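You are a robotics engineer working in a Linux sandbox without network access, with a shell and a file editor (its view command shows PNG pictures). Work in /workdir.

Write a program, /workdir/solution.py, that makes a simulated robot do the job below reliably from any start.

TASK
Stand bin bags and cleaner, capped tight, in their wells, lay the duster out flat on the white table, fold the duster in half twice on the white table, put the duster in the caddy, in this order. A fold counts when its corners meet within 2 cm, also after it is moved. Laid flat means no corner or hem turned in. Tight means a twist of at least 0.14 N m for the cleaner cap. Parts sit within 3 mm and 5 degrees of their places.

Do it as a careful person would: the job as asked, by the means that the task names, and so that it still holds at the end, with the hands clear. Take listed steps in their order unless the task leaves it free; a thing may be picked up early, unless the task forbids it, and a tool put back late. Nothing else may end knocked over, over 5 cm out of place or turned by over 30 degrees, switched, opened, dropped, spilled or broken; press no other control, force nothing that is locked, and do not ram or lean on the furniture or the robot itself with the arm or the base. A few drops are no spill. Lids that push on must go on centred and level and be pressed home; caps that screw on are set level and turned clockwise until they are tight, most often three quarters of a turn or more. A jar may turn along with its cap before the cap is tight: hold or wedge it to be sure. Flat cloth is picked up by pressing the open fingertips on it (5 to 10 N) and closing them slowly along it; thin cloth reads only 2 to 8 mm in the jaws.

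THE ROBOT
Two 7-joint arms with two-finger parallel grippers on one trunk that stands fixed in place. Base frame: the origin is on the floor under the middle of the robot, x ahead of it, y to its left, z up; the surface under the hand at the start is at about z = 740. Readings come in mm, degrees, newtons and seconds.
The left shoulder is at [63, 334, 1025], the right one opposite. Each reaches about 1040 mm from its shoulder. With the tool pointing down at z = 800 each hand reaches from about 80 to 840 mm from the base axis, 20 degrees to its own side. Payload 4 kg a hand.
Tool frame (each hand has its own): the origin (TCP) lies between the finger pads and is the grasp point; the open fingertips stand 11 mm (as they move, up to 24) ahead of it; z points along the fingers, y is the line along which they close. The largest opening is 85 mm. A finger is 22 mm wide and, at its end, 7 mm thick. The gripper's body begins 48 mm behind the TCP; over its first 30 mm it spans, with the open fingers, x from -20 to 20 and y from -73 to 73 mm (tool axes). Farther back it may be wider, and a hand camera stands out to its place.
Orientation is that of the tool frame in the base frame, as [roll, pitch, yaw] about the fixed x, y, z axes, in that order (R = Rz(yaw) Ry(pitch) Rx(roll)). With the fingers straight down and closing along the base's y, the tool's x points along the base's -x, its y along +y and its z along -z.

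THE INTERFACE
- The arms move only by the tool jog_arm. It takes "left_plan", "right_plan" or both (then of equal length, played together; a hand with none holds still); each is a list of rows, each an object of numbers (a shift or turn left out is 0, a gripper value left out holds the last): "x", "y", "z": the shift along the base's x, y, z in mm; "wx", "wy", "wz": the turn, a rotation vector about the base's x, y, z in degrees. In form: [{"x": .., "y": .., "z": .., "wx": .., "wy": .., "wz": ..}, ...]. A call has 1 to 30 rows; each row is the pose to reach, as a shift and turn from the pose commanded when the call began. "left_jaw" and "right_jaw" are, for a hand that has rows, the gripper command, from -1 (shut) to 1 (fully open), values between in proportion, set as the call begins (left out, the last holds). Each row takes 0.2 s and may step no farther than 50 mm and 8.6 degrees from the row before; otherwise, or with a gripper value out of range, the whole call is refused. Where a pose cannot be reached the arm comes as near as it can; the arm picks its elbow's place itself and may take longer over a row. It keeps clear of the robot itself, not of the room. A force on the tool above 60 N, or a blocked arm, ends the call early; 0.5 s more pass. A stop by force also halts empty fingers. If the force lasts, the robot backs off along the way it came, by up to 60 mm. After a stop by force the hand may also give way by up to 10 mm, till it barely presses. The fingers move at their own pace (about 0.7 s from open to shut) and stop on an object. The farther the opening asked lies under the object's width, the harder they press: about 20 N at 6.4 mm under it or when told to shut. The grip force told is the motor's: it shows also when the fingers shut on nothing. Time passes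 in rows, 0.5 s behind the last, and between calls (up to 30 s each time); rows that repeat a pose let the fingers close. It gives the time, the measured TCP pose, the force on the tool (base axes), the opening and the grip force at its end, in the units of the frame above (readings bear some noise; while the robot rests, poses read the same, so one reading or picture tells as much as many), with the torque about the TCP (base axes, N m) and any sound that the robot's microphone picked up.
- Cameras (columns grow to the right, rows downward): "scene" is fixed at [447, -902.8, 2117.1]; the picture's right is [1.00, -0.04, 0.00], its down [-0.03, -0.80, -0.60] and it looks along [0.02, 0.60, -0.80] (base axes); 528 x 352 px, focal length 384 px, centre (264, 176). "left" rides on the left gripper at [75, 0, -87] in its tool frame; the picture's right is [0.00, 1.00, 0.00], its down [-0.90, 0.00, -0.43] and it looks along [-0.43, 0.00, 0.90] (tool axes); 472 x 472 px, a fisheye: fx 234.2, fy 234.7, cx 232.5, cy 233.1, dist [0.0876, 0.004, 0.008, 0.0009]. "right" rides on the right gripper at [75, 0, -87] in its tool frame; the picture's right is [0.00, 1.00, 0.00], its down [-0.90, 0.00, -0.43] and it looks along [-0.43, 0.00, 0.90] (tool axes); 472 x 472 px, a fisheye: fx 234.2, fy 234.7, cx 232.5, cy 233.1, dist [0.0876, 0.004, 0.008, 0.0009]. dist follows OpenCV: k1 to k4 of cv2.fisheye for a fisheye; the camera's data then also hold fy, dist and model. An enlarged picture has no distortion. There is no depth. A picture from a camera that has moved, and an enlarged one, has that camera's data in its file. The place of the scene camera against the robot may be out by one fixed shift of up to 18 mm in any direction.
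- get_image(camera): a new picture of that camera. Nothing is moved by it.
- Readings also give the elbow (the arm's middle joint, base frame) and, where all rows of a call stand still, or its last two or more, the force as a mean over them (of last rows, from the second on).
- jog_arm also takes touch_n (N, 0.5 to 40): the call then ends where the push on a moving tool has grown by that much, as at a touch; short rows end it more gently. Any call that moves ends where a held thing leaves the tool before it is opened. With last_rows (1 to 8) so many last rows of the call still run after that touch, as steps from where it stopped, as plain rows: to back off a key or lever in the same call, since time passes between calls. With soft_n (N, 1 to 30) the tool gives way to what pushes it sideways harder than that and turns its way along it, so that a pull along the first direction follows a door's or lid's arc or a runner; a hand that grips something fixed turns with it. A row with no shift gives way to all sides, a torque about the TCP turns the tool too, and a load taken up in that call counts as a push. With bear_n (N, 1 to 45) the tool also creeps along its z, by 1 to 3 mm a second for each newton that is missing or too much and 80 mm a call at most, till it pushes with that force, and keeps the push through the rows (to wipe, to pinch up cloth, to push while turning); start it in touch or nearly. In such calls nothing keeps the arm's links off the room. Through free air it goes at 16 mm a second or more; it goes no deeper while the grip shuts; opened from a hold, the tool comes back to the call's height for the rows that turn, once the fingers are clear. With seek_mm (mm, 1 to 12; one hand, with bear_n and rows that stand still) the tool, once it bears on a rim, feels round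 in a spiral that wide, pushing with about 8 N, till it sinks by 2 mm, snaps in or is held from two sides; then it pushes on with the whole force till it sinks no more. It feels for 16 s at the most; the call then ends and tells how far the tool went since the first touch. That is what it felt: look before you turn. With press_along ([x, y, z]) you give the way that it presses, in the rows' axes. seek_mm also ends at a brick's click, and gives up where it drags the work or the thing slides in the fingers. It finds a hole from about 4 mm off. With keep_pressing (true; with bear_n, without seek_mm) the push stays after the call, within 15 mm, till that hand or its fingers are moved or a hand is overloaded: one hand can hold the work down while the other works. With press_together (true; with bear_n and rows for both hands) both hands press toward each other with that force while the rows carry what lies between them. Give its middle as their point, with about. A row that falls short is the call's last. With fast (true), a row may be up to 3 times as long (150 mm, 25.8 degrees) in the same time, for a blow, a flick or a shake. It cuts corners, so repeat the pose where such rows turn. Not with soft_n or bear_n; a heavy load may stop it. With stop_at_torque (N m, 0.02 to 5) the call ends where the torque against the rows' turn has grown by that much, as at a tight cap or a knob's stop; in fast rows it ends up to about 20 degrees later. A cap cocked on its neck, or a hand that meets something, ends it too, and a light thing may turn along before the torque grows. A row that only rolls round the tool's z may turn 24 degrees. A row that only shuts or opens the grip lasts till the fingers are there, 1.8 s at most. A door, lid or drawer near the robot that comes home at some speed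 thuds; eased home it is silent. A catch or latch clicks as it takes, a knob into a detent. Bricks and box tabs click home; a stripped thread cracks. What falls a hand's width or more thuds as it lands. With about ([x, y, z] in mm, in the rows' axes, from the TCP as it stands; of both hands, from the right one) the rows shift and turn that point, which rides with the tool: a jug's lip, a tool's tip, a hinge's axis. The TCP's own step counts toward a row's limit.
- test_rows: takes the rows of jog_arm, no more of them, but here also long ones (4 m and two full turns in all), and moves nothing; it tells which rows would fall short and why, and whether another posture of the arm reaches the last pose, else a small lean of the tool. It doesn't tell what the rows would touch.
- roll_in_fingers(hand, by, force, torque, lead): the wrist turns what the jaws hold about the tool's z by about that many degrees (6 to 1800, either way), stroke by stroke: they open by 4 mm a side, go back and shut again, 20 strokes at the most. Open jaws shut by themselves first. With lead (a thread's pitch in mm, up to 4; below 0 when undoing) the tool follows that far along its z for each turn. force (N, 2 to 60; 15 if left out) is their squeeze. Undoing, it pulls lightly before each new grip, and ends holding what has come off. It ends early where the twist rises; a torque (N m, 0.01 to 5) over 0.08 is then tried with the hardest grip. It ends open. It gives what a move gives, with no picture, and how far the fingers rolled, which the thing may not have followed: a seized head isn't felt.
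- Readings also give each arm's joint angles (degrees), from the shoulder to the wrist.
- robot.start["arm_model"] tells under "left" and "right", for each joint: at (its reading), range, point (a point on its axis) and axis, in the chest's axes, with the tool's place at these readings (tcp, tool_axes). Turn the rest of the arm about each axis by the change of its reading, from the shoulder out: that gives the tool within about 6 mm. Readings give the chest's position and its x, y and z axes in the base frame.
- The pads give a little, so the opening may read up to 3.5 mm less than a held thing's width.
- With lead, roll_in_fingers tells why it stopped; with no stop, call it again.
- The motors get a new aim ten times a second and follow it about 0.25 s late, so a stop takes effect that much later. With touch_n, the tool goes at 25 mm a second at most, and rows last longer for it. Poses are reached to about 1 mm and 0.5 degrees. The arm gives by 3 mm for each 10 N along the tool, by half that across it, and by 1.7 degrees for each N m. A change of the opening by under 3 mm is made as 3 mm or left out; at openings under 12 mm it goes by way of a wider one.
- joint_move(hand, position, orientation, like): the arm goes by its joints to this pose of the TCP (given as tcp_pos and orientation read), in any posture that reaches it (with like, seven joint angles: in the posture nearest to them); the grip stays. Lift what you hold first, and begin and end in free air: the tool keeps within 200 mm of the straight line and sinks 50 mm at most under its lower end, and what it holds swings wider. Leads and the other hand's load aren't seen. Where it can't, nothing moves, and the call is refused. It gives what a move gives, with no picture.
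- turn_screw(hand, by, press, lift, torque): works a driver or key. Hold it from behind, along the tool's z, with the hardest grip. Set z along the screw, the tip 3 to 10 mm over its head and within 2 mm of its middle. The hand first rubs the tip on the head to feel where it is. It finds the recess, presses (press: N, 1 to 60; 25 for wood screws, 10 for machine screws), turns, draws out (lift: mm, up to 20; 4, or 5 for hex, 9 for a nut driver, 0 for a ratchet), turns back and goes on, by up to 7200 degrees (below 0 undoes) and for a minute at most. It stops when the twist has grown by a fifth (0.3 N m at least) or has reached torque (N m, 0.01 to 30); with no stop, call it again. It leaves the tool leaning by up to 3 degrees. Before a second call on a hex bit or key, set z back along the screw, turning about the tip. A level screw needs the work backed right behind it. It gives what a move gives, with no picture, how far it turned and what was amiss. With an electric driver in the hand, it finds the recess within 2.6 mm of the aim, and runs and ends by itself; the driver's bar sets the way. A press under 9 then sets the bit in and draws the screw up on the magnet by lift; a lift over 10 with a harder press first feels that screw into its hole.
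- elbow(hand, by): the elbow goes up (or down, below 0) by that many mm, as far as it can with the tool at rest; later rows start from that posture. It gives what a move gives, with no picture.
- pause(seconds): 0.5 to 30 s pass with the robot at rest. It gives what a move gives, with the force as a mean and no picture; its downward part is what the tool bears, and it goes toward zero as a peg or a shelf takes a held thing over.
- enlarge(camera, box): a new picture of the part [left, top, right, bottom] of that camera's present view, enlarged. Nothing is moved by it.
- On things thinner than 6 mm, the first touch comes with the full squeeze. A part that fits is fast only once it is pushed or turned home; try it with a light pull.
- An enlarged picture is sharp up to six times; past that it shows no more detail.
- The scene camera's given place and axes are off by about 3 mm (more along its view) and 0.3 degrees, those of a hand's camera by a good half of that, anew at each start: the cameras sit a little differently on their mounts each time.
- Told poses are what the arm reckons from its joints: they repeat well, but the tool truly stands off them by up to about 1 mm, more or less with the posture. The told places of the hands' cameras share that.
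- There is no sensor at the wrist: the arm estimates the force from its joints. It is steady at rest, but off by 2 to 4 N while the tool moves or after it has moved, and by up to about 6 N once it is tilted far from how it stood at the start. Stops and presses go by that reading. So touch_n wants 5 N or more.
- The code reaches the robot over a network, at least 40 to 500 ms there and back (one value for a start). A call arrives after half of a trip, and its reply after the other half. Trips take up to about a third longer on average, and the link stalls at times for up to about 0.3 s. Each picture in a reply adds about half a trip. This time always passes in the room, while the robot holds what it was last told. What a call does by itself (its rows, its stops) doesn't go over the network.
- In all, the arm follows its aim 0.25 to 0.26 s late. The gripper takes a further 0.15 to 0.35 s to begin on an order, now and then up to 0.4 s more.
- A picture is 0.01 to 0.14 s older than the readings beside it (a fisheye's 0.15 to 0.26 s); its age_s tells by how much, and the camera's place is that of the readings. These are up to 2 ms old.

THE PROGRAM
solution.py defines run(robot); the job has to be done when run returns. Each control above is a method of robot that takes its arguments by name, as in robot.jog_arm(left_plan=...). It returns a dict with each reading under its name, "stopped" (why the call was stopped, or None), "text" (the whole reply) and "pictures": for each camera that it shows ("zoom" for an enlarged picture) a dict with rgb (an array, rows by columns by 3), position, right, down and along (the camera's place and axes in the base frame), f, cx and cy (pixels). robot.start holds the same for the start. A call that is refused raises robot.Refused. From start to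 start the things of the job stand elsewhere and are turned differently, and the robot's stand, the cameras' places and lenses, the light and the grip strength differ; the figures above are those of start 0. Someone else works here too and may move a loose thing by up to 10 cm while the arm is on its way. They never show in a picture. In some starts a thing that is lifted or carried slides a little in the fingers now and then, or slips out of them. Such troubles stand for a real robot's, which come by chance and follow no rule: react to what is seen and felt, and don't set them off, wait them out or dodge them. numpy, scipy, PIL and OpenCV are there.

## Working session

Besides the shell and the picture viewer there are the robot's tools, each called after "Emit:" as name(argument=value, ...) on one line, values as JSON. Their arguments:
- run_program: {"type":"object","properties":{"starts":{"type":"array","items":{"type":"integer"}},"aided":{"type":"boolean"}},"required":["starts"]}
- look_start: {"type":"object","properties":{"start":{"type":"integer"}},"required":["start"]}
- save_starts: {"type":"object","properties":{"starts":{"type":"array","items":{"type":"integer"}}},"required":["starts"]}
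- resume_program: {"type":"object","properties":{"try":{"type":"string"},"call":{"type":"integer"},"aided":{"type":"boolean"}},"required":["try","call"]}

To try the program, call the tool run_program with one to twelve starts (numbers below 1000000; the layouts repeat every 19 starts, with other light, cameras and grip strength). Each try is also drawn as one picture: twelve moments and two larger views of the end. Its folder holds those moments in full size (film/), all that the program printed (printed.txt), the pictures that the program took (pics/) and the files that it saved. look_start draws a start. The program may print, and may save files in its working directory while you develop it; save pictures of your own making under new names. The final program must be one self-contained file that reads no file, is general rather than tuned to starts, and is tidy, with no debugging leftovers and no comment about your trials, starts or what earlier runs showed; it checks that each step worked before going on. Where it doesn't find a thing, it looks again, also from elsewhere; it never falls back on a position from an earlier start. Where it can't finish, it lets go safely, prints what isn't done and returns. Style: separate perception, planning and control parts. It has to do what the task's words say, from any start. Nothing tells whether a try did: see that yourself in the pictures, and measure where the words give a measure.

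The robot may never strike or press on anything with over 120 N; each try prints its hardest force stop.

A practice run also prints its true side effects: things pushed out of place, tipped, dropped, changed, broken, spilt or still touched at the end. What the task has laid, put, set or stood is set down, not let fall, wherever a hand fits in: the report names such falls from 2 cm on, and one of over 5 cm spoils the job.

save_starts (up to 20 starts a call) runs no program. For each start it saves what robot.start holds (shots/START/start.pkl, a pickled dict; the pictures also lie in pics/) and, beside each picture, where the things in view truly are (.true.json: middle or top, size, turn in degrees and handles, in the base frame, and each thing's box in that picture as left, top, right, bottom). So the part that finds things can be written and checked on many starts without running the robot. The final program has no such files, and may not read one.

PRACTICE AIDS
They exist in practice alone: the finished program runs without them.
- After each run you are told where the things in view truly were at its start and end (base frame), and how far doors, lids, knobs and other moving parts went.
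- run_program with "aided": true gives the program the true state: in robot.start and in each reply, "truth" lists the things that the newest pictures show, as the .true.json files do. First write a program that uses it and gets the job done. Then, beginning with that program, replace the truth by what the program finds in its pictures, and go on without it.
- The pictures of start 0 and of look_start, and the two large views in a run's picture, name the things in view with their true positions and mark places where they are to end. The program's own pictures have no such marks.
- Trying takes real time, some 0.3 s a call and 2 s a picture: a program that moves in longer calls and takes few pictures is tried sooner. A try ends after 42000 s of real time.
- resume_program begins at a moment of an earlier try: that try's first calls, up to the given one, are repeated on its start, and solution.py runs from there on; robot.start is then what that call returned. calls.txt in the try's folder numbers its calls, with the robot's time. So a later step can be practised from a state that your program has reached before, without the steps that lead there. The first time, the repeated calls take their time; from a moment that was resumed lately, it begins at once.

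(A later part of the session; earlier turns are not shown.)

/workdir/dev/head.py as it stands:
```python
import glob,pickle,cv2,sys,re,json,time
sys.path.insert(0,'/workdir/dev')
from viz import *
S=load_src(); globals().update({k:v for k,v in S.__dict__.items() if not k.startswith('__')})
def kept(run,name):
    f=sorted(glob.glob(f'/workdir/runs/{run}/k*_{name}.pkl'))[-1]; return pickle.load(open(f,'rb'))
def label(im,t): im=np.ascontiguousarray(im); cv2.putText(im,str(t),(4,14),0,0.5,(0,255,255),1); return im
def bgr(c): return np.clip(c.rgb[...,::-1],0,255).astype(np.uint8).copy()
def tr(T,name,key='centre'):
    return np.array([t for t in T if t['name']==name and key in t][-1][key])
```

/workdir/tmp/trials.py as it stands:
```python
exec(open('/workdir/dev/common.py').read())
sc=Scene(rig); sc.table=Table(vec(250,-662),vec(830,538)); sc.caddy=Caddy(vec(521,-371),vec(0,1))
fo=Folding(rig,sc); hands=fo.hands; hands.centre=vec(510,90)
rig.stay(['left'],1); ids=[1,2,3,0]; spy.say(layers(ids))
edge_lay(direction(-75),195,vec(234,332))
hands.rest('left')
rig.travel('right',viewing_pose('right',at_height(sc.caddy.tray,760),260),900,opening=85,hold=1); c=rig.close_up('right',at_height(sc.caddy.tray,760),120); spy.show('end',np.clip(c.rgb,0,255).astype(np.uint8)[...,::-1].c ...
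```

```bash
cd /workdir; cat src/f_cloth_planning.py
```

```text
# ----------------------------------------------------------------------
# Pinches on the duster
# ----------------------------------------------------------------------

@dataclass(frozen=True)
class Stack:
    """How so many layers are pinched.

    The inner finger presses on them `bite` in from their edge.  The outer one, lower by `drop`,
    sweeps the edge in till it stands between the pads as a ridge about `ridge` wide.
    """
    layers: int
    bite: float
    drop: float
    ridge: float

    @property
    def opening(self):
        return self.bite + 8

    @property
    def top(self):
        return TABLE_Z + 2 + 4 * self.layers


SINGLE, DOUBLE, FOURFOLD = Stack(1, 44, 0, 6), Stack(2, 54, 4, 10), Stack(4, 50, 12, 16)
CORNER_INSET = 22.0


@dataclass(frozen=True)
class Pinch:
    """A hand's pinch with its inner finger on `pin`; `inward` points from the outer finger to it."""
    hand: str
    pin: np.ndarray
    inward: np.ndarray
    yaw: float
    stack: Stack = SINGLE
    tilt: float = 0.0
    centred: bool = False

    @staticmethod
    def on_edge(hand, edge, inward, yaw=None, stack=SINGLE):
        yaw = yaw_closing_along(hand, edge, inward) if yaw is None else yaw
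        return Pinch(hand, edge + inward * stack.bite, inward, yaw, stack)

    def pose(self, opening, z):
        """The pose at that opening, with the inner fingertip on the pin at the height z."""
        lean = math.asin(min(self.stack.drop / (opening + 7), 0.38))
        to_middle = np.append(self.inward * math.cos(lean), math.sin(lean)) * -opening / 2 * (not self.centred)
        return Pose(at_height(self.pin, z) + to_middle, self.yaw,
                    self.inward * math.degrees(lean) + left_of(self.inward) * self.tilt).backed(tips_ahead(opening))

    @property
    def start(self):
        return self.pose(self.stack.opening, self.stack.top)

    def possible(self, table, caddy, most_strain=6):
        return (table.holds(self.pin - self.inward * self.stack.bite, 6)
                and abs(self.yaw - easy_yaw(self.hand, self.pin)) < 160
                and clearance(self.start, self.stack.opening, {}, caddy) > 4
                and strain(self.hand, self.start) <= most_strain)


def flat_middle(table, caddy):
    """Where the duster is laid out: beside the caddy and as near as both hands work well."""
    return vec(max(table.low[0] + 20, 310), caddy.middle[1] + CADDY_SIZE[1] / 2 + 50) + DUSTER_SIDE / 2


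def hem_point(run, distance):
    """The point so far along a line that has the cloth on its left, and the way into the cloth."""
    index = round(distance / RUN_STEP)
    inward = left_of(unit(run[min(index + 7, len(run) - 1)] - run[max(index - 7, 0)]))
    return run[index] + inward * 2, inward


def run_length(run):
    return (len(run) - 1) * RUN_STEP


@dataclass
class Spread:
    """Two pinches on one hem, `span` apart along it; the cloth is to trail toward `side` * x."""
    pinches: dict
    span: float
    side: int

    @property
    def chord(self):
        return self.pinches["left"].pin - self.pinches["right"].pin

    @property
    def turn(self):
        return wrap(90 - heading(self.chord))

    def end_yaw(self, hand):
        pinch = self.pinches[hand]
        return pinch.yaw + self.turn + wrap(heading(vec(self.side, 0)) - heading(pinch.inward) - self.turn)

    def spare_room(self, middle):
        """The gap between the hands where they are nearest; none if a wrist would come to its end."""
        room = min(norm(self.chord), self.span)
        for hand, way in zip(HANDS, (1, -1)):
            if abs(self.end_yaw(hand) - easy_yaw(hand, middle + vec(-100, way * 100))) > 160:
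                return 0.0
            room -= 55 if direction(self.end_yaw(hand) + 180)[1] * way > 0 else 100
        return room

    def ways(self, middle):
        """Lift the duster till it hangs from the taut hem, then lay it down, drawing it along."""
        bite = SINGLE.bite
        end = middle + vec(self.side * (bite - DUSTER_SIDE / 2), (DUSTER_SIDE - 2 * CORNER_INSET - self.span) / 4)
        start = (self.pinches["left"].pin + self.pinches["right"].pin) / 2
        hung = end + vec(self.side * (DUSTER_SIDE - 6), 0)
        ways = {}
        for hand, way in zip(HANDS, (1, -1)):
            yaw, end_yaw = self.pinches[hand].yaw, self.end_yaw(hand)
            ways[hand] = []
            for share, height in ((0, 70), (0.2, 170), (0.4, 240), (0.6, 290), (0.8, 330), (1, 330)):
                width = norm(self.chord) + (self.span - 3 - norm(self.chord)) * share
                aside = direction(heading(self.chord) + self.turn * share) * way * width / 2
                tips = at_height(start + (hung - start) * share + aside, TABLE_Z + height)
                ways[hand].append(tips_pose(hand, tips, yaw + (end_yaw - yaw) * share))
            for place, height in ((hung, 255), (end + vec(self.side * 76, 0), 36), (end, 10)):
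                ways[hand].append(tips_pose(hand, at_height(place + aside, TABLE_Z + height), end_yaw))
        return ways


def plan_spread(runs, table, caddy, chance):
    """The widest two-handed hold on one of the hems; None if none is wide enough."""
    middle = flat_middle(table, caddy)
    best, best_worth = None, 0.0
    for run in runs:
        luck = chance.uniform(0, 25)
        for insets in product(CORNER_INSET + 2 + vec(0, 25, 50, 80), repeat=2):
            span = run_length(run) - sum(insets)
            if span < 125 or span > DUSTER_SIDE - 30 or span + luck < best_worth:
                continue
            ends = [hem_point(run, insets[0]), hem_point(run, run_length(run) - insets[1])]
            for side, *flips in product((1, -1), (0, 180, -180), (0, 180, -180)):
                spread = Spread({hand: Pinch.on_edge(hand, *end, yaw_closing_along(hand, *end) + flip)
                                 for hand, end, flip in zip(HANDS, ends[::side], flips)}, span, side)
                room = spread.spare_room(middle)
                worth = span + luck - abs(spread.turn) / 6 - max(60 - room, 0) / 4
                if (worth > best_worth and room > 15 and abs(spread.turn) < 95
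                        and all(pinch.possible(table, caddy) for pinch in spread.pinches.values())):
                    best, best_worth = spread, worth
    return best


def plan_trail(view, table, caddy, chance):
    """A left-handed pinch, at a corner if there is one, and the yaw at which the cloth trails from it."""
    options = []
    for run in view.hem_runs():
        length = run_length(run)
        for tip, distance, aslant in ((run[0], CORNER_INSET, 45), (run[-1], length - CORNER_INSET, -45)):
            edge, inward = hem_point(run, distance)
            at_corner = view.corners_near(tip, direction(heading(inward) - aslant), 10)
            options.append((min(length, 120) + 100 * bool(at_corner), edge, inward, aslant, SINGLE))
    outline = view.outline()
    for distance in np.arange(20, run_length(outline) - 20, 40):
        edge, inward = hem_point(outline, distance)
        options.append((norm(edge - outline.mean(0)) / 4, edge, inward, 0, DOUBLE))
    for _, edge, inward, aslant, stack in sorted(options, key=lambda option: chance.uniform(0, 70) - option[0]):
        turn = wrap(-90 + aslant - heading(inward))
        pinch = Pinch.on_edge("left", edge, inward, yaw_closing_along("left", edge, inward, turn), stack)
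        if pinch.possible(table, caddy, most_strain=15):
            return pinch, turn
    return None


def trail_way(pinch, turn, middle):
    """Lift the duster till it hangs free, then lay it down, drawing it away from the caddy."""
    x = middle[0] - 20
    stops = [(x, middle[1] + 60, 330), (x, middle[1] - 110, 420), (x, middle[1] + 140, 90), (x, middle[1] + 230, 10)]
    return ([tips_pose("left", at_height(pinch.pin, TABLE_Z + 110), pinch.yaw)]
            + [tips_pose("left", vec(x, y, TABLE_Z + height), pinch.yaw + turn) for x, y, height in stops])


def fold_way(pinch, goal, shares):
    """Poses at those shares of an arch from the pinch to `goal`, leaning more and more ahead."""
    start = at_height(pinch.pin, pinch.stack.top)
    poses = []
    for share in shares:
        gone = share / 2 + (1 - math.cos(math.pi * share)) / 4
        tips = start + (goal - start) * gone + vec(0, 0, 85 * math.sin(math.pi * share))
        poses.append(tips_pose(pinch.hand, tips, pinch.yaw, pinch.inward * 10))
    return poses
```

```bash
cd /workdir; cat dev/common.py; cat dev/exp6.py; cat tmp/est.py
```

```text
rig=Rig(spy)
def looked(a,v):
    save('look',v); return f'area {v.area/DUSTER_SIDE**2:.2f} runs {[round(run_length(r)) for r in v.hem_runs()]} corners {len(v.corners)}'
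trace(ClothHands,'look',looked)
trace(ClothHands,'pinch',lambda a,r:{h:(p.pin.round().tolist(),round(heading(p.inward)),round(p.yaw),p.stack.layers,rig.opening(h)) for h,p in a[0].items()})
trace(ClothHands,'carry'); trace(ClothHands,'release')
trace(Folding,'_spread',lambda a,r:f'span {a[0].span:.0f} side {a[0].side} turn {a[0].turn:.0f}'); trace(Folding,'_trail')
def snap(name,cam='scene',box=None):
    p=spy.enlarge(camera=cam,box=box)['pictures']['zoom'] if box else spy.get_image(camera=cam)['pictures'][cam]
    spy.show(name,np.ascontiguousarray(p['rgb'][...,::-1]))
def scene_zoom(name,point,half=45):
    c=Camera(spy.get_image(camera='scene')['pictures']['scene']); u,v=c.project(point)
    snap(name,'scene',[int(u-half),int(v-half),int(u+half),int(v+half)])
def ridge_pair(ends,inward,stack,tilt=0):
    P={}
    for h in HANDS:
        out=unit(ends[h]-ends[other(h)]); y=heading(out)+180; e=easy_yaw(h,ends[h])
        P[h]=Pinch(h,ends[h],inward,e+wrap(y-e),stack,-tilt*np.sign(out@left_of(inward)),True)
    return P
def drape(P,trail,mid,stops):
    c=np.mean([p.pin for p in P.values()],axis=0)
    W={h:[tips_pose(h,at_height(p.pin+(mid-c)*k+trail*a,TABLE_Z+z),p.yaw,left_of(p.inward)*p.tilt+trail*l) for k,a,z,l in stops] for h,p in P.items()}
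    spy.say('leans',{h:[w.lean.round().tolist() for w in W[h]] for h in W}); return W
def slip_off(opening=30):
    rig.stay(HANDS,2,opening=opening); spy.say('opened',spy.duster())
    rig.insist({h:rig.pose(h).backed(45) for h in HANDS},step=12); spy.say('backed',spy.duster())
    rig.insist({h:rig.pose(h).shifted(z=80) for h in HANDS})
def iron(P,trail,low,opening=30,first=10,last=22,force=6):
    T={h:rig.pose(h).backed(-24).point for h in P}
    rig.stay(HANDS,2,opening=opening)
    rig.insist({h:rig.pose(h).shifted(*(-trail*22),26) for h in HANDS},step=12); spy.say('backed',spy.duster())
    Q=lambda h,a,z: tips_pose(h,at_height(T[h][:2]-trail*a,TABLE_Z+z),P[h].yaw,left_of(P[h].inward)*P[h].tilt)
    rig.insist({h:[rig.pose(h).shifted(z=30),Q(h,first,low+50)] for h in HANDS},opening=0)
    rig.move({h:[Q(h,first,low+26),Q(h,(first+2*last)/3,low+10),Q(h,last,low)] for h in HANDS},step=8); spy.say('down',spy.duster())
    rig.bear(HANDS,force); spy.say('pressed',[rig.point(h)[2]-24-TABLE_Z for h in HANDS],spy.duster()); snap('pressed','left')
    rig.insist({h:[rig.pose(h).shifted(z=20),rig.pose(h).shifted(z=80)] for h in HANDS},step=[10,40]); spy.say('ironed',spy.duster())
def drape2(P,mid,stops,turn):
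    """stops: (share of shift and turn, x ahead of mid, z, lean)"""
    c=np.mean([p.pin for p in P.values()],axis=0); W={}
    for h,p in P.items():
        W[h]=[]
        for k,a,z,l in stops:
            R=turn_matrix([0,0,turn*k])[:2,:2]; out=unit(R@(p.pin-c))
            pose=tips_pose(h,at_height(c+(mid-c)*k+R@(p.pin-c)+vec(a,0),TABLE_Z+z),p.yaw+turn*k,-out*abs(p.tilt))
            ax=turn_matrix([0,-l,0])@pose.axes
            tips=pose.backed(-24).point
            W[h].append(Pose.from_axes(tips-24*ax[:,2],ax,pose.yaw))
    spy.say('leans',{h:[(w.lean.round().tolist(),round(strain(h,w))) for w in W[h]] for h in W}); return W
def quiet_drape(P,trail,mid,stops):
    c=np.mean([p.pin for p in P.values()],axis=0)
    return {h:[tips_pose(h,at_height(p.pin+(mid-c)*k+trail*a,TABLE_Z+z),p.yaw,left_of(p.inward)*p.tilt+trail*l) for k,a,z,l in stops] for h,p in P.items()}
def stackup(trail):
    """corners sorted by height: (along trail, across, z) from the mean"""
    C=truth(); C=C[np.argsort(C[:,2])]; m=C.mean(0)
    return [(round((c-m)[:2]@trail),round((c-m)[:2]@left_of(trail)),round(c[2]-740)) for c in C],spread(C)
def variant(options):
    """each run takes the next option"""
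    import fcntl
    with open('/workdir/tmp/counter','r+') as f:
        fcntl.flock(f,fcntl.LOCK_EX); n=int(f.read() or 0); f.seek(0); f.write(str(n+1)); f.truncate()
    o=options[n%len(options)]; spy.say('VARIANT',o); return o
def layers(ids,ax=(0,1)):
    """offsets (x,y) of the corners ids from the first one, heights, spread"""
    C=truth()[ids]; return ' '.join(f'({c[0]-C[0,0]:.0f},{c[1]-C[0,1]:.0f},z{c[2]-740:.0f})' for c in C)+f' spread {spread(C)} top {spy.thing("duster")["top_z"]-740:.0f} c1 {C[0,:2].round()}'
def strip_ids():
    """bottom-left, top-left, top-right, bottom-right of a strip whose first fold was a ridge fold (start 1)"""
    return
def side_look(name,point,hand='left',yaw=270,dist=150,half=60):
    pose=Pose(at_height(point,TABLE_Z+90)-vec(*direction(yaw+180),0)*dist,yaw,direction(yaw+180)*35)
    rig.travel(hand,pose,900,opening=85,hold=1); c=rig.close_up(hand,at_height(point,TABLE_Z+10),half)
    if c: spy.show(name,np.ascontiguousarray(np.clip(c.rgb,0,255).astype(np.uint8)[...,::-1]))
def stack_views(name,corner,floor=TABLE_Z):
    """pictures of the open corner from -x, from the diagonal, from +y and from above"""
    cams=[]; t=at_height(corner,floor+10)
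    hands.rest('right')
    for az,yaw,el,h in ((175,270,36,150),(135,225,40,170),(90,180,40,170),(135,225,80,230)):
        cam=at_height(t[:2]+direction(az)*h/math.tan(math.radians(el)),t[2]+h)
        pose=Pose(t,yaw,-direction(az)*(15 if el<60 else 0)); pose=replace(pose,point=cam-pose.axes@CAMERA_ON_TOOL)
        rig.travel('left',pose,880,opening=85,hold=2); c=rig.close_up('left',t,48)
        if c: cams.append(c)
    spy.keep(name,[camd(c) for c in cams])
    ims=[]
    for c in cams:
        im=np.ascontiguousarray(np.clip(c.rgb*1.2,0,255).astype(np.uint8)[...,::-1])
        for p in c.project(truth()): cv2.circle(im,tuple(int(a) for a in p),2,(0,0,255),-1)
        ims.append(cv2.resize(im,None,fx=330/im.shape[0],fy=330/im.shape[0]))
    spy.show(name,np.hstack(ims))
def fold_pinch(view,stack=FOURFOLD):
    outline=view.outline(); middle=(outline.min(0)+outline.max(0))/2
    fold=outline[(np.abs(outline[:,0]-middle[0])<40)&(outline[:,1]<middle[1])]
    slope,y=np.polyfit(fold[:,0]-middle[0],fold[:,1],1)
    return Pinch.on_edge('right',vec(middle[0],y),unit(vec(-slope,1)),stack=stack)
def tidy(lean,end_lean=15,drag=60,lift=65,stack=FOURFOLD,drop=8):
    v=hands.look(z=TABLE_Z+14,distance=300); p=fold_pinch(v,stack)
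    hands.hover({'right':p}); hands.pinch({'right':p},force=8); spy.say('  pinched',layers(ids))
    yaw=p.yaw+wrap(90-heading(p.inward)); T=vec(0,1)
    way=[tips_pose('right',at_height(p.pin+T*a,TABLE_Z+z),yaw,T*l) for a,z,l in ((10,lift,0),(-drag*0.3,lift,lean),(-drag*0.7,45,lean),(-drag,26,lean),(-drag-10,20,end_lean))]
    hands.carry({'right':way[:4]},step=[20,20,15,15]); spy.say('  dragged',layers(ids))
    hands.carry({'right':way[4:]},step=15); spy.say('  laid',layers(ids))
    hands.centre=p.pin+T*(20-drag)
    hands.release({'right':-T},replace(FOURFOLD,drop=drop),60,force=7); spy.say('TIDY',lean,layers(ids))
def feed(pin,way,opening,delta,force=5,drop=-3,hand='left',layers_=4):
    st=Stack(layers_,opening-8,drop,opening-delta)
    p=Pinch(hand,pin,way,yaw_closing_along(hand,pin,way),st)
    hands.hover({hand:p}); rig.move({hand:p.start.shifted(z=10)},step=20); rig.bear([hand],force); spy.say('  pressed',layers(ids),rig.point(hand),rig.force(hand))
    for k in (0.5,1):
        w=opening-delta*k; hands._slide({hand:p},w,w,force); spy.say('  slid',layers(ids),rig.opening(hand))
    snap('fed',hand)
    rig.move({hand:rig.pose(hand).shifted(z=20)},step=8); rig.insist({hand:rig.pose(hand).shifted(z=60)},step=20); rig.stay([hand],5)
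    spy.say('FED',layers(ids))
def arch(p,goal,shares,lean=10,height=85):
    start=at_height(p.pin,p.stack.top); W=[]
    for s in shares:
        g=s/2+(1-math.cos(math.pi*s))/4
        W.append(tips_pose(p.hand,start+(goal-start)*g+vec(0,0,height*math.sin(math.pi*s)),p.yaw,p.inward*lean+left_of(p.inward)*p.tilt))
    return W
def flip1(c,skew=12,stack=SINGLE,inset=22,lean=10,over=0,rel=None):
    """far corners onto near ones; c = near-right, far-right, far-left, near-left"""
    left=unit(c[3]+c[2]-c[0]-c[1]); back=left_of(left)
    ends={'left':c[2]-left*inset+back*stack.bite,'right':c[1]+left*inset+back*stack.bite}
    P={h:replace(p,centred=False) for h,p in ridge_pair(ends,back,stack).items()}
    hands.hover(P); hands.pinch(P); snap('pinched1','right')
    G={'left':c[3]-left*inset,'right':c[0]+left*inset}
    hands.carry({h:arch(p,at_height(G[h]+left*skew-back*(stack.bite-over),TABLE_Z+13),np.arange(1,11)/10,lean) for h,p in P.items()},step=[40]*8+[20]*2)
    spy.say('held',pairs()); hands.centre=c.mean(0)+back*73
    hands.release({h:back for h in HANDS},rel or replace(SINGLE,drop=-4),70); spy.say('FOLD1',pairs())
def pairs():
    C=truth()[ids]; f=lambda a,b:f'({a[0]-b[0]:.0f},{a[1]-b[1]:.0f},z{a[2]-740:.0f})'
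    return 'left',f(C[1],C[0]),'right',f(C[2],C[3])
def flip2(st=DOUBLE,over=0,lean=10,rel=None,near=22,far=128,dx=0):
    C=truth()[ids][:,:2]; cl,cr=C[:2].mean(0),C[2:].mean(0); left=unit(C[0]-C[3]); ahead=-left_of(left)
    edge=C[3]+ahead*max((C[2]-C[3])@ahead,0)
    ends={'left':edge+ahead*far+left*st.bite,'right':edge+ahead*near+left*st.bite}
    P={h:replace(p,centred=False) for h,p in ridge_pair(ends,left,st,tilt=7).items()}
    hands.hover(P); hands.pinch(P); snap('pinched2','right')
    shift=C[0]-C[3]+ahead*((cl-cr-C[0]+C[3])@ahead+dx)+left*(over-2*st.bite)
    hands.carry({h:arch(p,at_height(p.pin+shift,TABLE_Z+24),np.arange(1,11)/10,lean) for h,p in P.items()},step=[40]*8+[20]*2)
    spy.say('held',layers(ids)); snap('held2','right'); hands.centre=cl+(ahead-left)*73
    hands.release({h:left for h in P},rel or replace(DOUBLE,drop=-6),80); spy.say('FOLD2',layers(ids))
def press(point,hand='left',force=6,yaw=None,slide=(0,0)):
    yaw=yaw or yaw_closing_along(hand,point,vec(0,1)); hands.rest(other(hand))
    a=tips_pose(hand,at_height(point-vec(*slide),TABLE_Z+55),yaw); b=tips_pose(hand,at_height(point,TABLE_Z+22),yaw)
    rig.travel(hand,a,850,opening=0); rig.move({hand:b},step=10); rig.bear([hand],force); spy.say('  pressed',layers(ids))
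    rig.insist({hand:rig.pose(hand).shifted(z=60)},step=20); spy.say('PRESS',layers(ids))
def ease(delta,force=5,start=24,dx=26,hand='right',drop=-3):
    """pin B's protruding right end, slide A inward by opening"""
    C=truth()[ids][:,:2]; left=unit(C[0]-C[3]); ahead=-left_of(left)
    pin=C[3]+ahead*dx+left*9
    p=Pinch(hand,pin,-left,yaw_closing_along(hand,pin,left),Stack(2,start-8,drop,start))
    hands.hover({hand:p}); rig.move({hand:p.start.shifted(z=4)},step=20); rig.bear([hand],force); spy.say('  pressed',pairs(),rig.point(hand),rig.force(hand)); snap('ease0',hand)
    for k in (0.33,0.66,1):
        w=start+delta*k; hands._slide({hand:p},w,w,force,shares=(0,0.5,1)); spy.say('  slid',pairs(),rig.opening(hand),truth()[ids[3]])
    snap('eased',hand)
    rig.move({hand:rig.pose(hand).shifted(z=20)},step=8); rig.insist({hand:rig.pose(hand).shifted(z=60)},step=20)
    spy.say('EASED',pairs())
def rehang(side='second',lean=13,end_lean=13,bite=50,hand='right',to=None):
    v=hands.look(z=TABLE_Z+14,distance=300); st=replace(FOURFOLD,bite=bite)
    if side=='second': p=fold_pinch(v,st)
    else:
        o=v.outline(); m=(o.min(0)+o.max(0))/2; f=o[(np.abs(o[:,1]-m[1])<40)&(o[:,0]>m[0])]
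        sl,x=np.polyfit(f[:,1]-m[1],f[:,0],1); p=Pinch.on_edge(hand,vec(x,m[1]),unit(vec(-1,sl)),stack=st)
    hands.hover({p.hand:p}); hands.pinch({p.hand:p},force=8); spy.say('  pinched',layers(ids))
    T=p.inward; end=p.pin if to is None else to
    W=lambda L:{p.hand:[tips_pose(p.hand,at_height(end+T*a,TABLE_Z+z),p.yaw,T*l) for a,z,l in L]}
    hands.carry(W(((20,80,13),(90,150,13))),step=30); spy.say('  hung',layers(ids))
    hands.carry(W(((130,112,lean),(90,92,lean),(50,62,lean),(10,30,lean),(0,20,end_lean))),step=20); spy.say('  laid',layers(ids))
    hands.centre=end+T*25
    hands.release({p.hand:-T},replace(FOURFOLD,drop=8),60,force=7); spy.say('REHANG',side,lean,layers(ids))
def fence(push,xin=22):
    v=hands.look(z=TABLE_Z+14,distance=300); o=v.outline(); C=truth()[ids]; x=C[:,0].max()+xin+10
    y0=o[np.abs(o[:,0]-x)<25][:,1].min(); y1=C[:,1].max()
    A={'left':tips_pose('left',vec(x,y1+12,TABLE_Z+2.5),270,opening=24),'right':tips_pose('right',vec(x,y0-14,TABLE_Z+2.5),90,opening=24)}
    rig.move({h:[p.at(CLEAR_Z),p.shifted(z=40)] for h,p in A.items()},opening=24,hold=1); rig.move(A,step=10,hold=1)
    for k in (0.4,0.7,1):
        rig.move({'left':A['left'].shifted(y=-push*k)},step=4,hold=1); spy.say('  pushed',push*k,layers(ids))
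    snap('pushed','left'); snap('pushed_r','right')
    rig.insist({h:[rig.pose(h).shifted(y=s*12),rig.pose(h).shifted(y=s*25,z=60)] for h,s in zip(HANDS,(1,-1))},step=[6,30]); spy.say('FENCE',layers(ids))
def flip2b(along=60,end=-60,over=0,st=DOUBLE,hand='left',dx=0,open_to=26,height=85):
    C=truth()[ids][:,:2]; left=unit(C[0]-C[3]); ahead=-left_of(left)
    edge=C[3]+ahead*along+left*min((C[2]-C[3])@left,0)
    p=Pinch.on_edge(hand,edge,left,stack=st)
    hands.hover({hand:p}); hands.pinch({hand:p}); spy.say('pinched',pairs(),rig.opening(hand))
    start=at_height(p.pin,st.top); goal=at_height(C[0]+ahead*(along+dx)+left*(over-st.bite),TABLE_Z+29); W=[]
    for s in np.arange(1,11)/10:
        g=s/2+(1-math.cos(math.pi*s))/4
        W.append(tips_pose(hand,start+(goal-start)*g+vec(0,0,height*math.sin(math.pi*s)),p.yaw,left*end*min(max((s-0.2)/0.6,0),1)))
    hands.carry({hand:W},step=[40]*8+[20]*2); spy.say('held',layers(ids),rig.pose(hand).lean); snap('held2',hand); scene_zoom('held2s',goal,40)
    rig.move({hand:rig.pose(hand).shifted(z=6)},opening=open_to,hold=2); spy.say('opened',layers(ids))
    rig.insist({hand:rig.pose(hand).shifted(*left*65,6)},step=10); spy.say('backed',layers(ids))
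    rig.insist({hand:rig.pose(hand).shifted(z=80)}); hands.centre=C[0]+(ahead-left)*73; spy.say('FOLD2',layers(ids))
def flip1c(c,skew=0,conv=16,stack=SINGLE,inset=22,lean=10,over=0,rel=None):
    left=unit(c[3]+c[2]-c[0]-c[1]); back=left_of(left)
    ends={'left':c[2]-left*inset+back*stack.bite,'right':c[1]+left*inset+back*stack.bite}
    P={h:replace(p,centred=False) for h,p in ridge_pair(ends,back,stack).items()}
    hands.hover(P); hands.pinch(P)
    G={'left':c[3]-left*(inset+conv/2),'right':c[0]+left*(inset+conv/2)}
    hands.carry({h:arch(p,at_height(G[h]+left*skew-back*(stack.bite-over),TABLE_Z+13),np.arange(1,11)/10,lean) for h,p in P.items()},step=[40]*8+[20]*2)
    spy.say('held',pairs()); hands.centre=c.mean(0)+back*73
    hands.release({h:back for h in HANDS},rel or replace(SINGLE,drop=-4),70); spy.say('FOLD1',pairs())
def side_pinch(v,inward,aside,stack,hand='right'):
    o=v.outline(); m=(o.min(0)+o.max(0))/2; u=left_of(inward); a=(o-m)@u; d=(o-m)@inward
    k=(np.abs(a)<45)&(d<0); sl,d0=np.polyfit(a[k],d[k],1)
    return Pinch.on_edge(hand,m+u*aside+inward*(d0+sl*aside),unit(inward-u*sl),stack=stack),m
def transfer(inward,aside=0,stack=FOURFOLD,lean=13,drop=8):
    v=hands.look(z=TABLE_Z+14,distance=300); p,m=side_pinch(v,inward,aside,stack)
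    hands.hover({p.hand:p}); hands.pinch({p.hand:p},force=8); spy.say('  pinched',layers(ids),rig.opening(p.hand)); snap('pinched','right')
    T=p.inward; end=p.pin+sc.caddy.tray-m-T*12
    W=lambda o,L:{p.hand:[tips_pose(p.hand,at_height(o+T*a,TABLE_Z+z),p.yaw,T*l) for a,z,l in L]}
    hands.carry(W(p.pin,((20,80,13),(80,165,13))),step=30); spy.say('  hung',layers(ids)); scene_zoom('hung',rig.point('right'),35)
    hands.carry(W(end,((95,165,13),(110,116,lean))),step=[35,20]); spy.say('  over',layers(ids))
    hands.carry(W(end,((85,96,lean),(50,66,lean),(10,34,lean),(0,24,13))),step=20); spy.say('  laid',layers(ids))
    hands.centre=sc.caddy.tray
    hands.release({p.hand:-T},replace(FOURFOLD,drop=drop),60,force=7); spy.say('TRAY',layers(ids))
def slide_pack(overhang=40,y=370,force=5,hand='left'):
    c=truth()[ids[0]][:2]; m=c+vec(76,-68); shift=vec(sc.table.low[0]-overhang,y)-c
    P=lambda xy,z: tips_pose(hand,at_height(xy,z),180,opening=60)
    rig.travel(hand,P(m,TABLE_Z+50),880,opening=60); rig.move({hand:P(m,TABLE_Z+28)},step=10); rig.bear([hand],force)
    z=rig.pose(hand).backed(-tips_ahead(60)).point[2]; spy.say('  pressed',layers(ids),z)
    rig.move({hand:[P(m+shift*k,z) for k in (0.04,0.25,0.5,0.75,0.96,1)]},step=14,bear_n=force,press_along=[0,0,-1]); spy.say('  slid',layers(ids))
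    rig.insist({hand:[rig.pose(hand).shifted(z=15),rig.pose(hand).shifted(z=100)]},step=[8,40]); spy.say('SLID',layers(ids),'asked',c+shift)
def edge_take(L=70,az=-65,grip=(22,-42),hand='left'):
    c=truth()[ids[0]][:2]; u=direction(az); yaw=(az-90)%360
    g=Pose(at_height(c+grip,TABLE_Z+11),yaw,u*L).backed(24); pre=g.shifted(*-u*65)
    rig.move({hand:[replace(pre.shifted(z=130),lean=u*L*0.6),pre.shifted(z=60),pre]},opening=60,hold=1); spy.say('  pre',rig.pose(hand),strain(hand,g)); snap('pre',hand)
    rig.move({hand:g},step=12,hold=1); spy.say('  in',layers(ids))
    rig.stay([hand],3,opening=0); spy.say('  shut',layers(ids),rig.opening(hand),rig.force(hand)); snap('shut',hand)
    return u,yaw,c+grip
def edge_lay(u,yaw,p,L=62,hang=25,grip=(22,-42),hand='left',z_end=40):
    Q=lambda o,a,z,l: Pose(at_height(o+u*a,TABLE_Z+z),yaw,u*l).backed(24)
    hands.carry({hand:[Q(p,0,30,66),Q(p,15,85,52),Q(p,45,140,36),Q(p,65,195,hang)]},step=20); spy.say('  hung',layers(ids)); scene_zoom('hung',rig.point(hand)-vec(0,0,60),40)
    e=sc.caddy.tray+vec(-107+28,107-22)+grip
    hands.carry({hand:[Q(e,70,195,hang),Q(e,70,150,hang+5)]},step=[35,20]); spy.say('  over',layers(ids)); scene_zoom('over',rig.point(hand)-vec(0,0,60),40)
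    hands.carry({hand:[Q(e,50,118,40),Q(e,22,80,52),Q(e,0,z_end,L)]},step=15); spy.say('  laid',layers(ids),rig.force(hand)); snap('laid',hand)
    rig.move({hand:rig.pose(hand).shifted(z=8)},opening=36,hold=2); spy.say('  opened',layers(ids),rig.force(hand))
    rig.insist({hand:rig.pose(hand).shifted(*-u*60,14)},step=8); spy.say('  backed',layers(ids))
    rig.insist({hand:rig.pose(hand).shifted(z=90)}); spy.say('TRAY',layers(ids))
def edge_take(y,L=68,az=-75,deep=36,gap=5,hand='left'):
    u=direction(az); yaw=(az-90)%360; p=vec(sc.table.low[0]-11-gap,y-deep)
    g=Pose(at_height(p,TABLE_Z+9),yaw,u*L).backed(24); low=g.shifted(z=-6); pre=low.shifted(*-u*65)
    rig.move({hand:[replace(pre.shifted(z=130),lean=u*L*0.6),pre.shifted(z=60),pre]},opening=76,hold=1); spy.say('  pre',rig.pose(hand),strain(hand,g)); snap('pre',hand)
    rig.move({hand:low},step=12,hold=1,touch_n=10); spy.say('  in',layers(ids))
    rig.move({hand:g},opening=44,hold=1); spy.say('  half',layers(ids)); snap('half',hand)
    rig.stay([hand],3,opening=0); spy.say('  shut',layers(ids),rig.opening(hand),rig.force(hand)); snap('shut',hand)
    return u,yaw,p
def edge_lay(u,yaw,p,L=55,roll=65,hand='left',z_end=38,end=(-73,24)):
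    Q=lambda o,a,z,r,l: Pose(at_height(o+vec(a,0),TABLE_Z+z),yaw+r*roll,u*l).backed(24)
    hands.carry({hand:[Q(p,3,30,0.15,70),Q(p,22,80,0.5,76),Q(p,55,125,0.8,80),Q(p,85,195,1,80)]},step=20); spy.say('  hung',layers(ids),rig.reading['left_joint angles']); scene_zoom('hung',rig.point(hand)-vec(0,0,60),40)
    e=sc.caddy.tray+end
    hands.carry({hand:[Q(e,112,195,1,80),Q(e,112,146,1,80)]},step=[35,20]); spy.say('  over',layers(ids),rig.reading['left_joint angles']); scene_zoom('over',rig.point(hand)-vec(0,0,60),40)
    hands.carry({hand:[Q(e,78,116,0.8,76),Q(e,40,82,0.55,68)]},step=15); scene_zoom('down',rig.point(hand)-vec(0,0,30),40)
    hands.carry({hand:[Q(e,12,54,0.25,60),Q(e,0,z_end,0,L)]},step=15); spy.say('  laid',layers(ids),rig.force(hand)); snap('laid',hand)
    rig.move({hand:rig.pose(hand).shifted(z=8)},opening=36,hold=2); spy.say('  opened',layers(ids),rig.force(hand))
    rig.insist({hand:rig.pose(hand).shifted(*-u*52,8)},step=8); spy.say('  backed',layers(ids))
    rig.insist({hand:rig.pose(hand).shifted(*-u*30,90)}); spy.say('TRAY',layers(ids))
def edge_lay(u,yaw,p,L=55,roll=55,hand='left',z_end=38,end=(-70,24),lean=48):
    Q=lambda o,a,b,z,r,l: Pose(at_height(o+vec(a,b),TABLE_Z+z),yaw+r*roll,u*l).backed(24)
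    hands.carry({hand:[Q(p,3,0,30,0.15,66),Q(p,22,-8,80,0.5,60),Q(p,50,-25,130,0.8,54),Q(p,80,-45,225,1,lean)]},step=20); spy.say('  hung',layers(ids),rig.reading['left_joint angles']); snap('hung',hand)
    e=sc.caddy.tray+end
    hands.carry({hand:[Q(e,115,-48,225,1,lean),Q(e,115,-48,170,1,lean)]},step=[35,20]); spy.say('  over',layers(ids),rig.reading['left_joint angles'],spy.thing('duster')['centre']); scene_zoom('over',rig.point(hand)-vec(0,0,60),40)
    hands.carry({hand:[Q(e,98,-38,138,0.9,lean),Q(e,68,-22,106,0.75,lean)]},step=15); scene_zoom('down',rig.point(hand)-vec(0,0,30),40); snap('down',hand)
    hands.carry({hand:[Q(e,38,-10,78,0.5,L-2),Q(e,12,-2,52,0.2,L),Q(e,0,0,z_end,0,L)]},step=15); spy.say('  laid',layers(ids),rig.force(hand)); snap('laid',hand)
    rig.move({hand:rig.pose(hand).shifted(z=8)},opening=36,hold=2); spy.say('  opened',layers(ids),rig.force(hand))
    rig.insist({hand:rig.pose(hand).shifted(*-u*52,8)},step=8); spy.say('  backed',layers(ids))
    rig.insist({hand:rig.pose(hand).shifted(*-u*30,90)}); spy.say('TRAY',layers(ids))
from devrig import *
S=load_src(); globals().update({k:v for k,v in S.__dict__.items() if not k.startswith('__')})
TRIALS=open('/workdir/tmp/trials.py').read()
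def camd(c):
    return dict(rgb=np.clip(c.rgb,0,255).astype(np.uint8),position=c.position,right=c.axes[0],down=c.axes[1],along=c.axes[2],f=c.focal[0],fy=c.focal[1],cx=c.centre[0],cy=c.centre[1],dist=c.dist,model='fisheye' if c.dist is not None else 'pin')
def order(C):
    m=C[:,:2].mean(0); a=[wrap(heading(c[:2]-m)) for c in C]
    return [int(np.argmin([abs(wrap(x-t)) for x in a])) for t in (135,-135,-45,45)]  # near-left, near-right, far-right, far-left
def run(robot):
    spy=Spy(robot); S.print=spy.say
    def truth():
        d=spy.thing('duster'); return np.array(d['own_corners']) if d else np.zeros((4,3))
    def spread(C): return round(max(norm(a[:2]-b[:2]) for a in C for b in C))
    init=S.ClothView.__init__
    def spied(self,cameras,centre,half,z,step):
        init(self,cameras,centre,half,z,step); self.args=(cameras,centre,half,z,step)
    S.ClothView.__init__=spied
    def save(name,v,corners=True):
        c,*r=v.args; spy.keep(name,([camd(x) for x in c],*r))
        im=draw(v,v.corners if corners else (),truth() if spy.thing('duster') else (),gain=1.2); cv2.putText(im,f'{spy.no} c{spy.n} {name}',(4,14),0,0.5,(0,255,255),1); spy.show(name,im)
    def trace(cls,name,show=None):
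        f=getattr(cls,name)
        def g(self,*a,**k):
            try: r=f(self,*a,**k)
            except S.Trouble as e:
                spy.say(name,'RAISED',e); raise
            spy.say(name,show(a,r) if show else '',spy.duster()); return r
        setattr(cls,name,g)
    try:
        exec(TRIALS,{**globals(),**locals()})
    except Exception: spy.say(traceback.format_exc())
exec(open('/workdir/dev/head.py').read())
def tips(v,near,outward,reach=55):
    faces=v.morph(v.green&(v.hem<0.3)&v.mask,cv2.MORPH_OPEN,2.5)
    top=largest_patch(faces)
    out=[]
    for region,turns in ((top,(0,)),(faces,(-28,0,28))):
        P=v.place(np.argwhere(region)); P=P[np.linalg.norm(P-near,axis=1)<reach]
        for t in turns:
            d=P@direction(heading(outward)+t); out.append(P[d>d.max()-0.7].mean(0)+unit(outward)*4)
    return np.array(out),faces,top
ims=[]
for f in sorted(glob.glob('/workdir/runs/0[456]*_start1/k*_look.pkl')):
    d=pickle.load(open(f,'rb')); T=[t for t in d['truth'] if t['name']=='duster'][-1]
    if T['lies_open']>0.6 or int(f.split('/')[-2][:3])<44: continue
    c,*r=d['obj']; v=ClothView([Camera(x) for x in c],*r); C=np.array(T['own_corners'])
    o=v.outline(); m=(o.min(0)+o.max(0))/2
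    for out in (vec(-1,1),vec(-1,-1)):
        near=o[np.argmax(o@out)]; K=C[np.linalg.norm(C[:,:2]-near,axis=1)<70]
        if len(K)<2: continue
        K=K[np.argsort(K[:,2])]; K2=v.camera.slide(K,v.z)[:,:2]
        E,faces,top=tips(v,near,out)
        sp=lambda A: round(max(norm(a[:2]-b[:2]) for a in A for b in A))
        im=draw(v,(),K,gain=1.3); 
        cs,_=cv2.findContours(top.astype(np.uint8),cv2.RETR_EXTERNAL,cv2.CHAIN_APPROX_NONE); cv2.drawContours(im,cs,-1,(255,0,255),1)
        for e in E: cv2.circle(im,tuple(int(a) for a in v.cell(e)[::-1]),2,(0,0,255),-1)
        cc=v.cell(near-unit(out)*20).astype(int); im=cv2.copyMakeBorder(im,80,80,80,80,0)[cc[0]+20:cc[0]+140,cc[1]+20:cc[1]+140]
        ims.append(label(cv2.resize(im,None,fx=1.7,fy=1.7),f"{f.split('/')[-2][:3]} {sp(K)} {sp(E)}"))
        print(f[-30:],len(K),'true',sp(K),'est',sp(E),'top err',(E[0]-K2[-1]).round())
cv2.imwrite('/workdir/tmp/a.png',grid(ims[:40],8))
```

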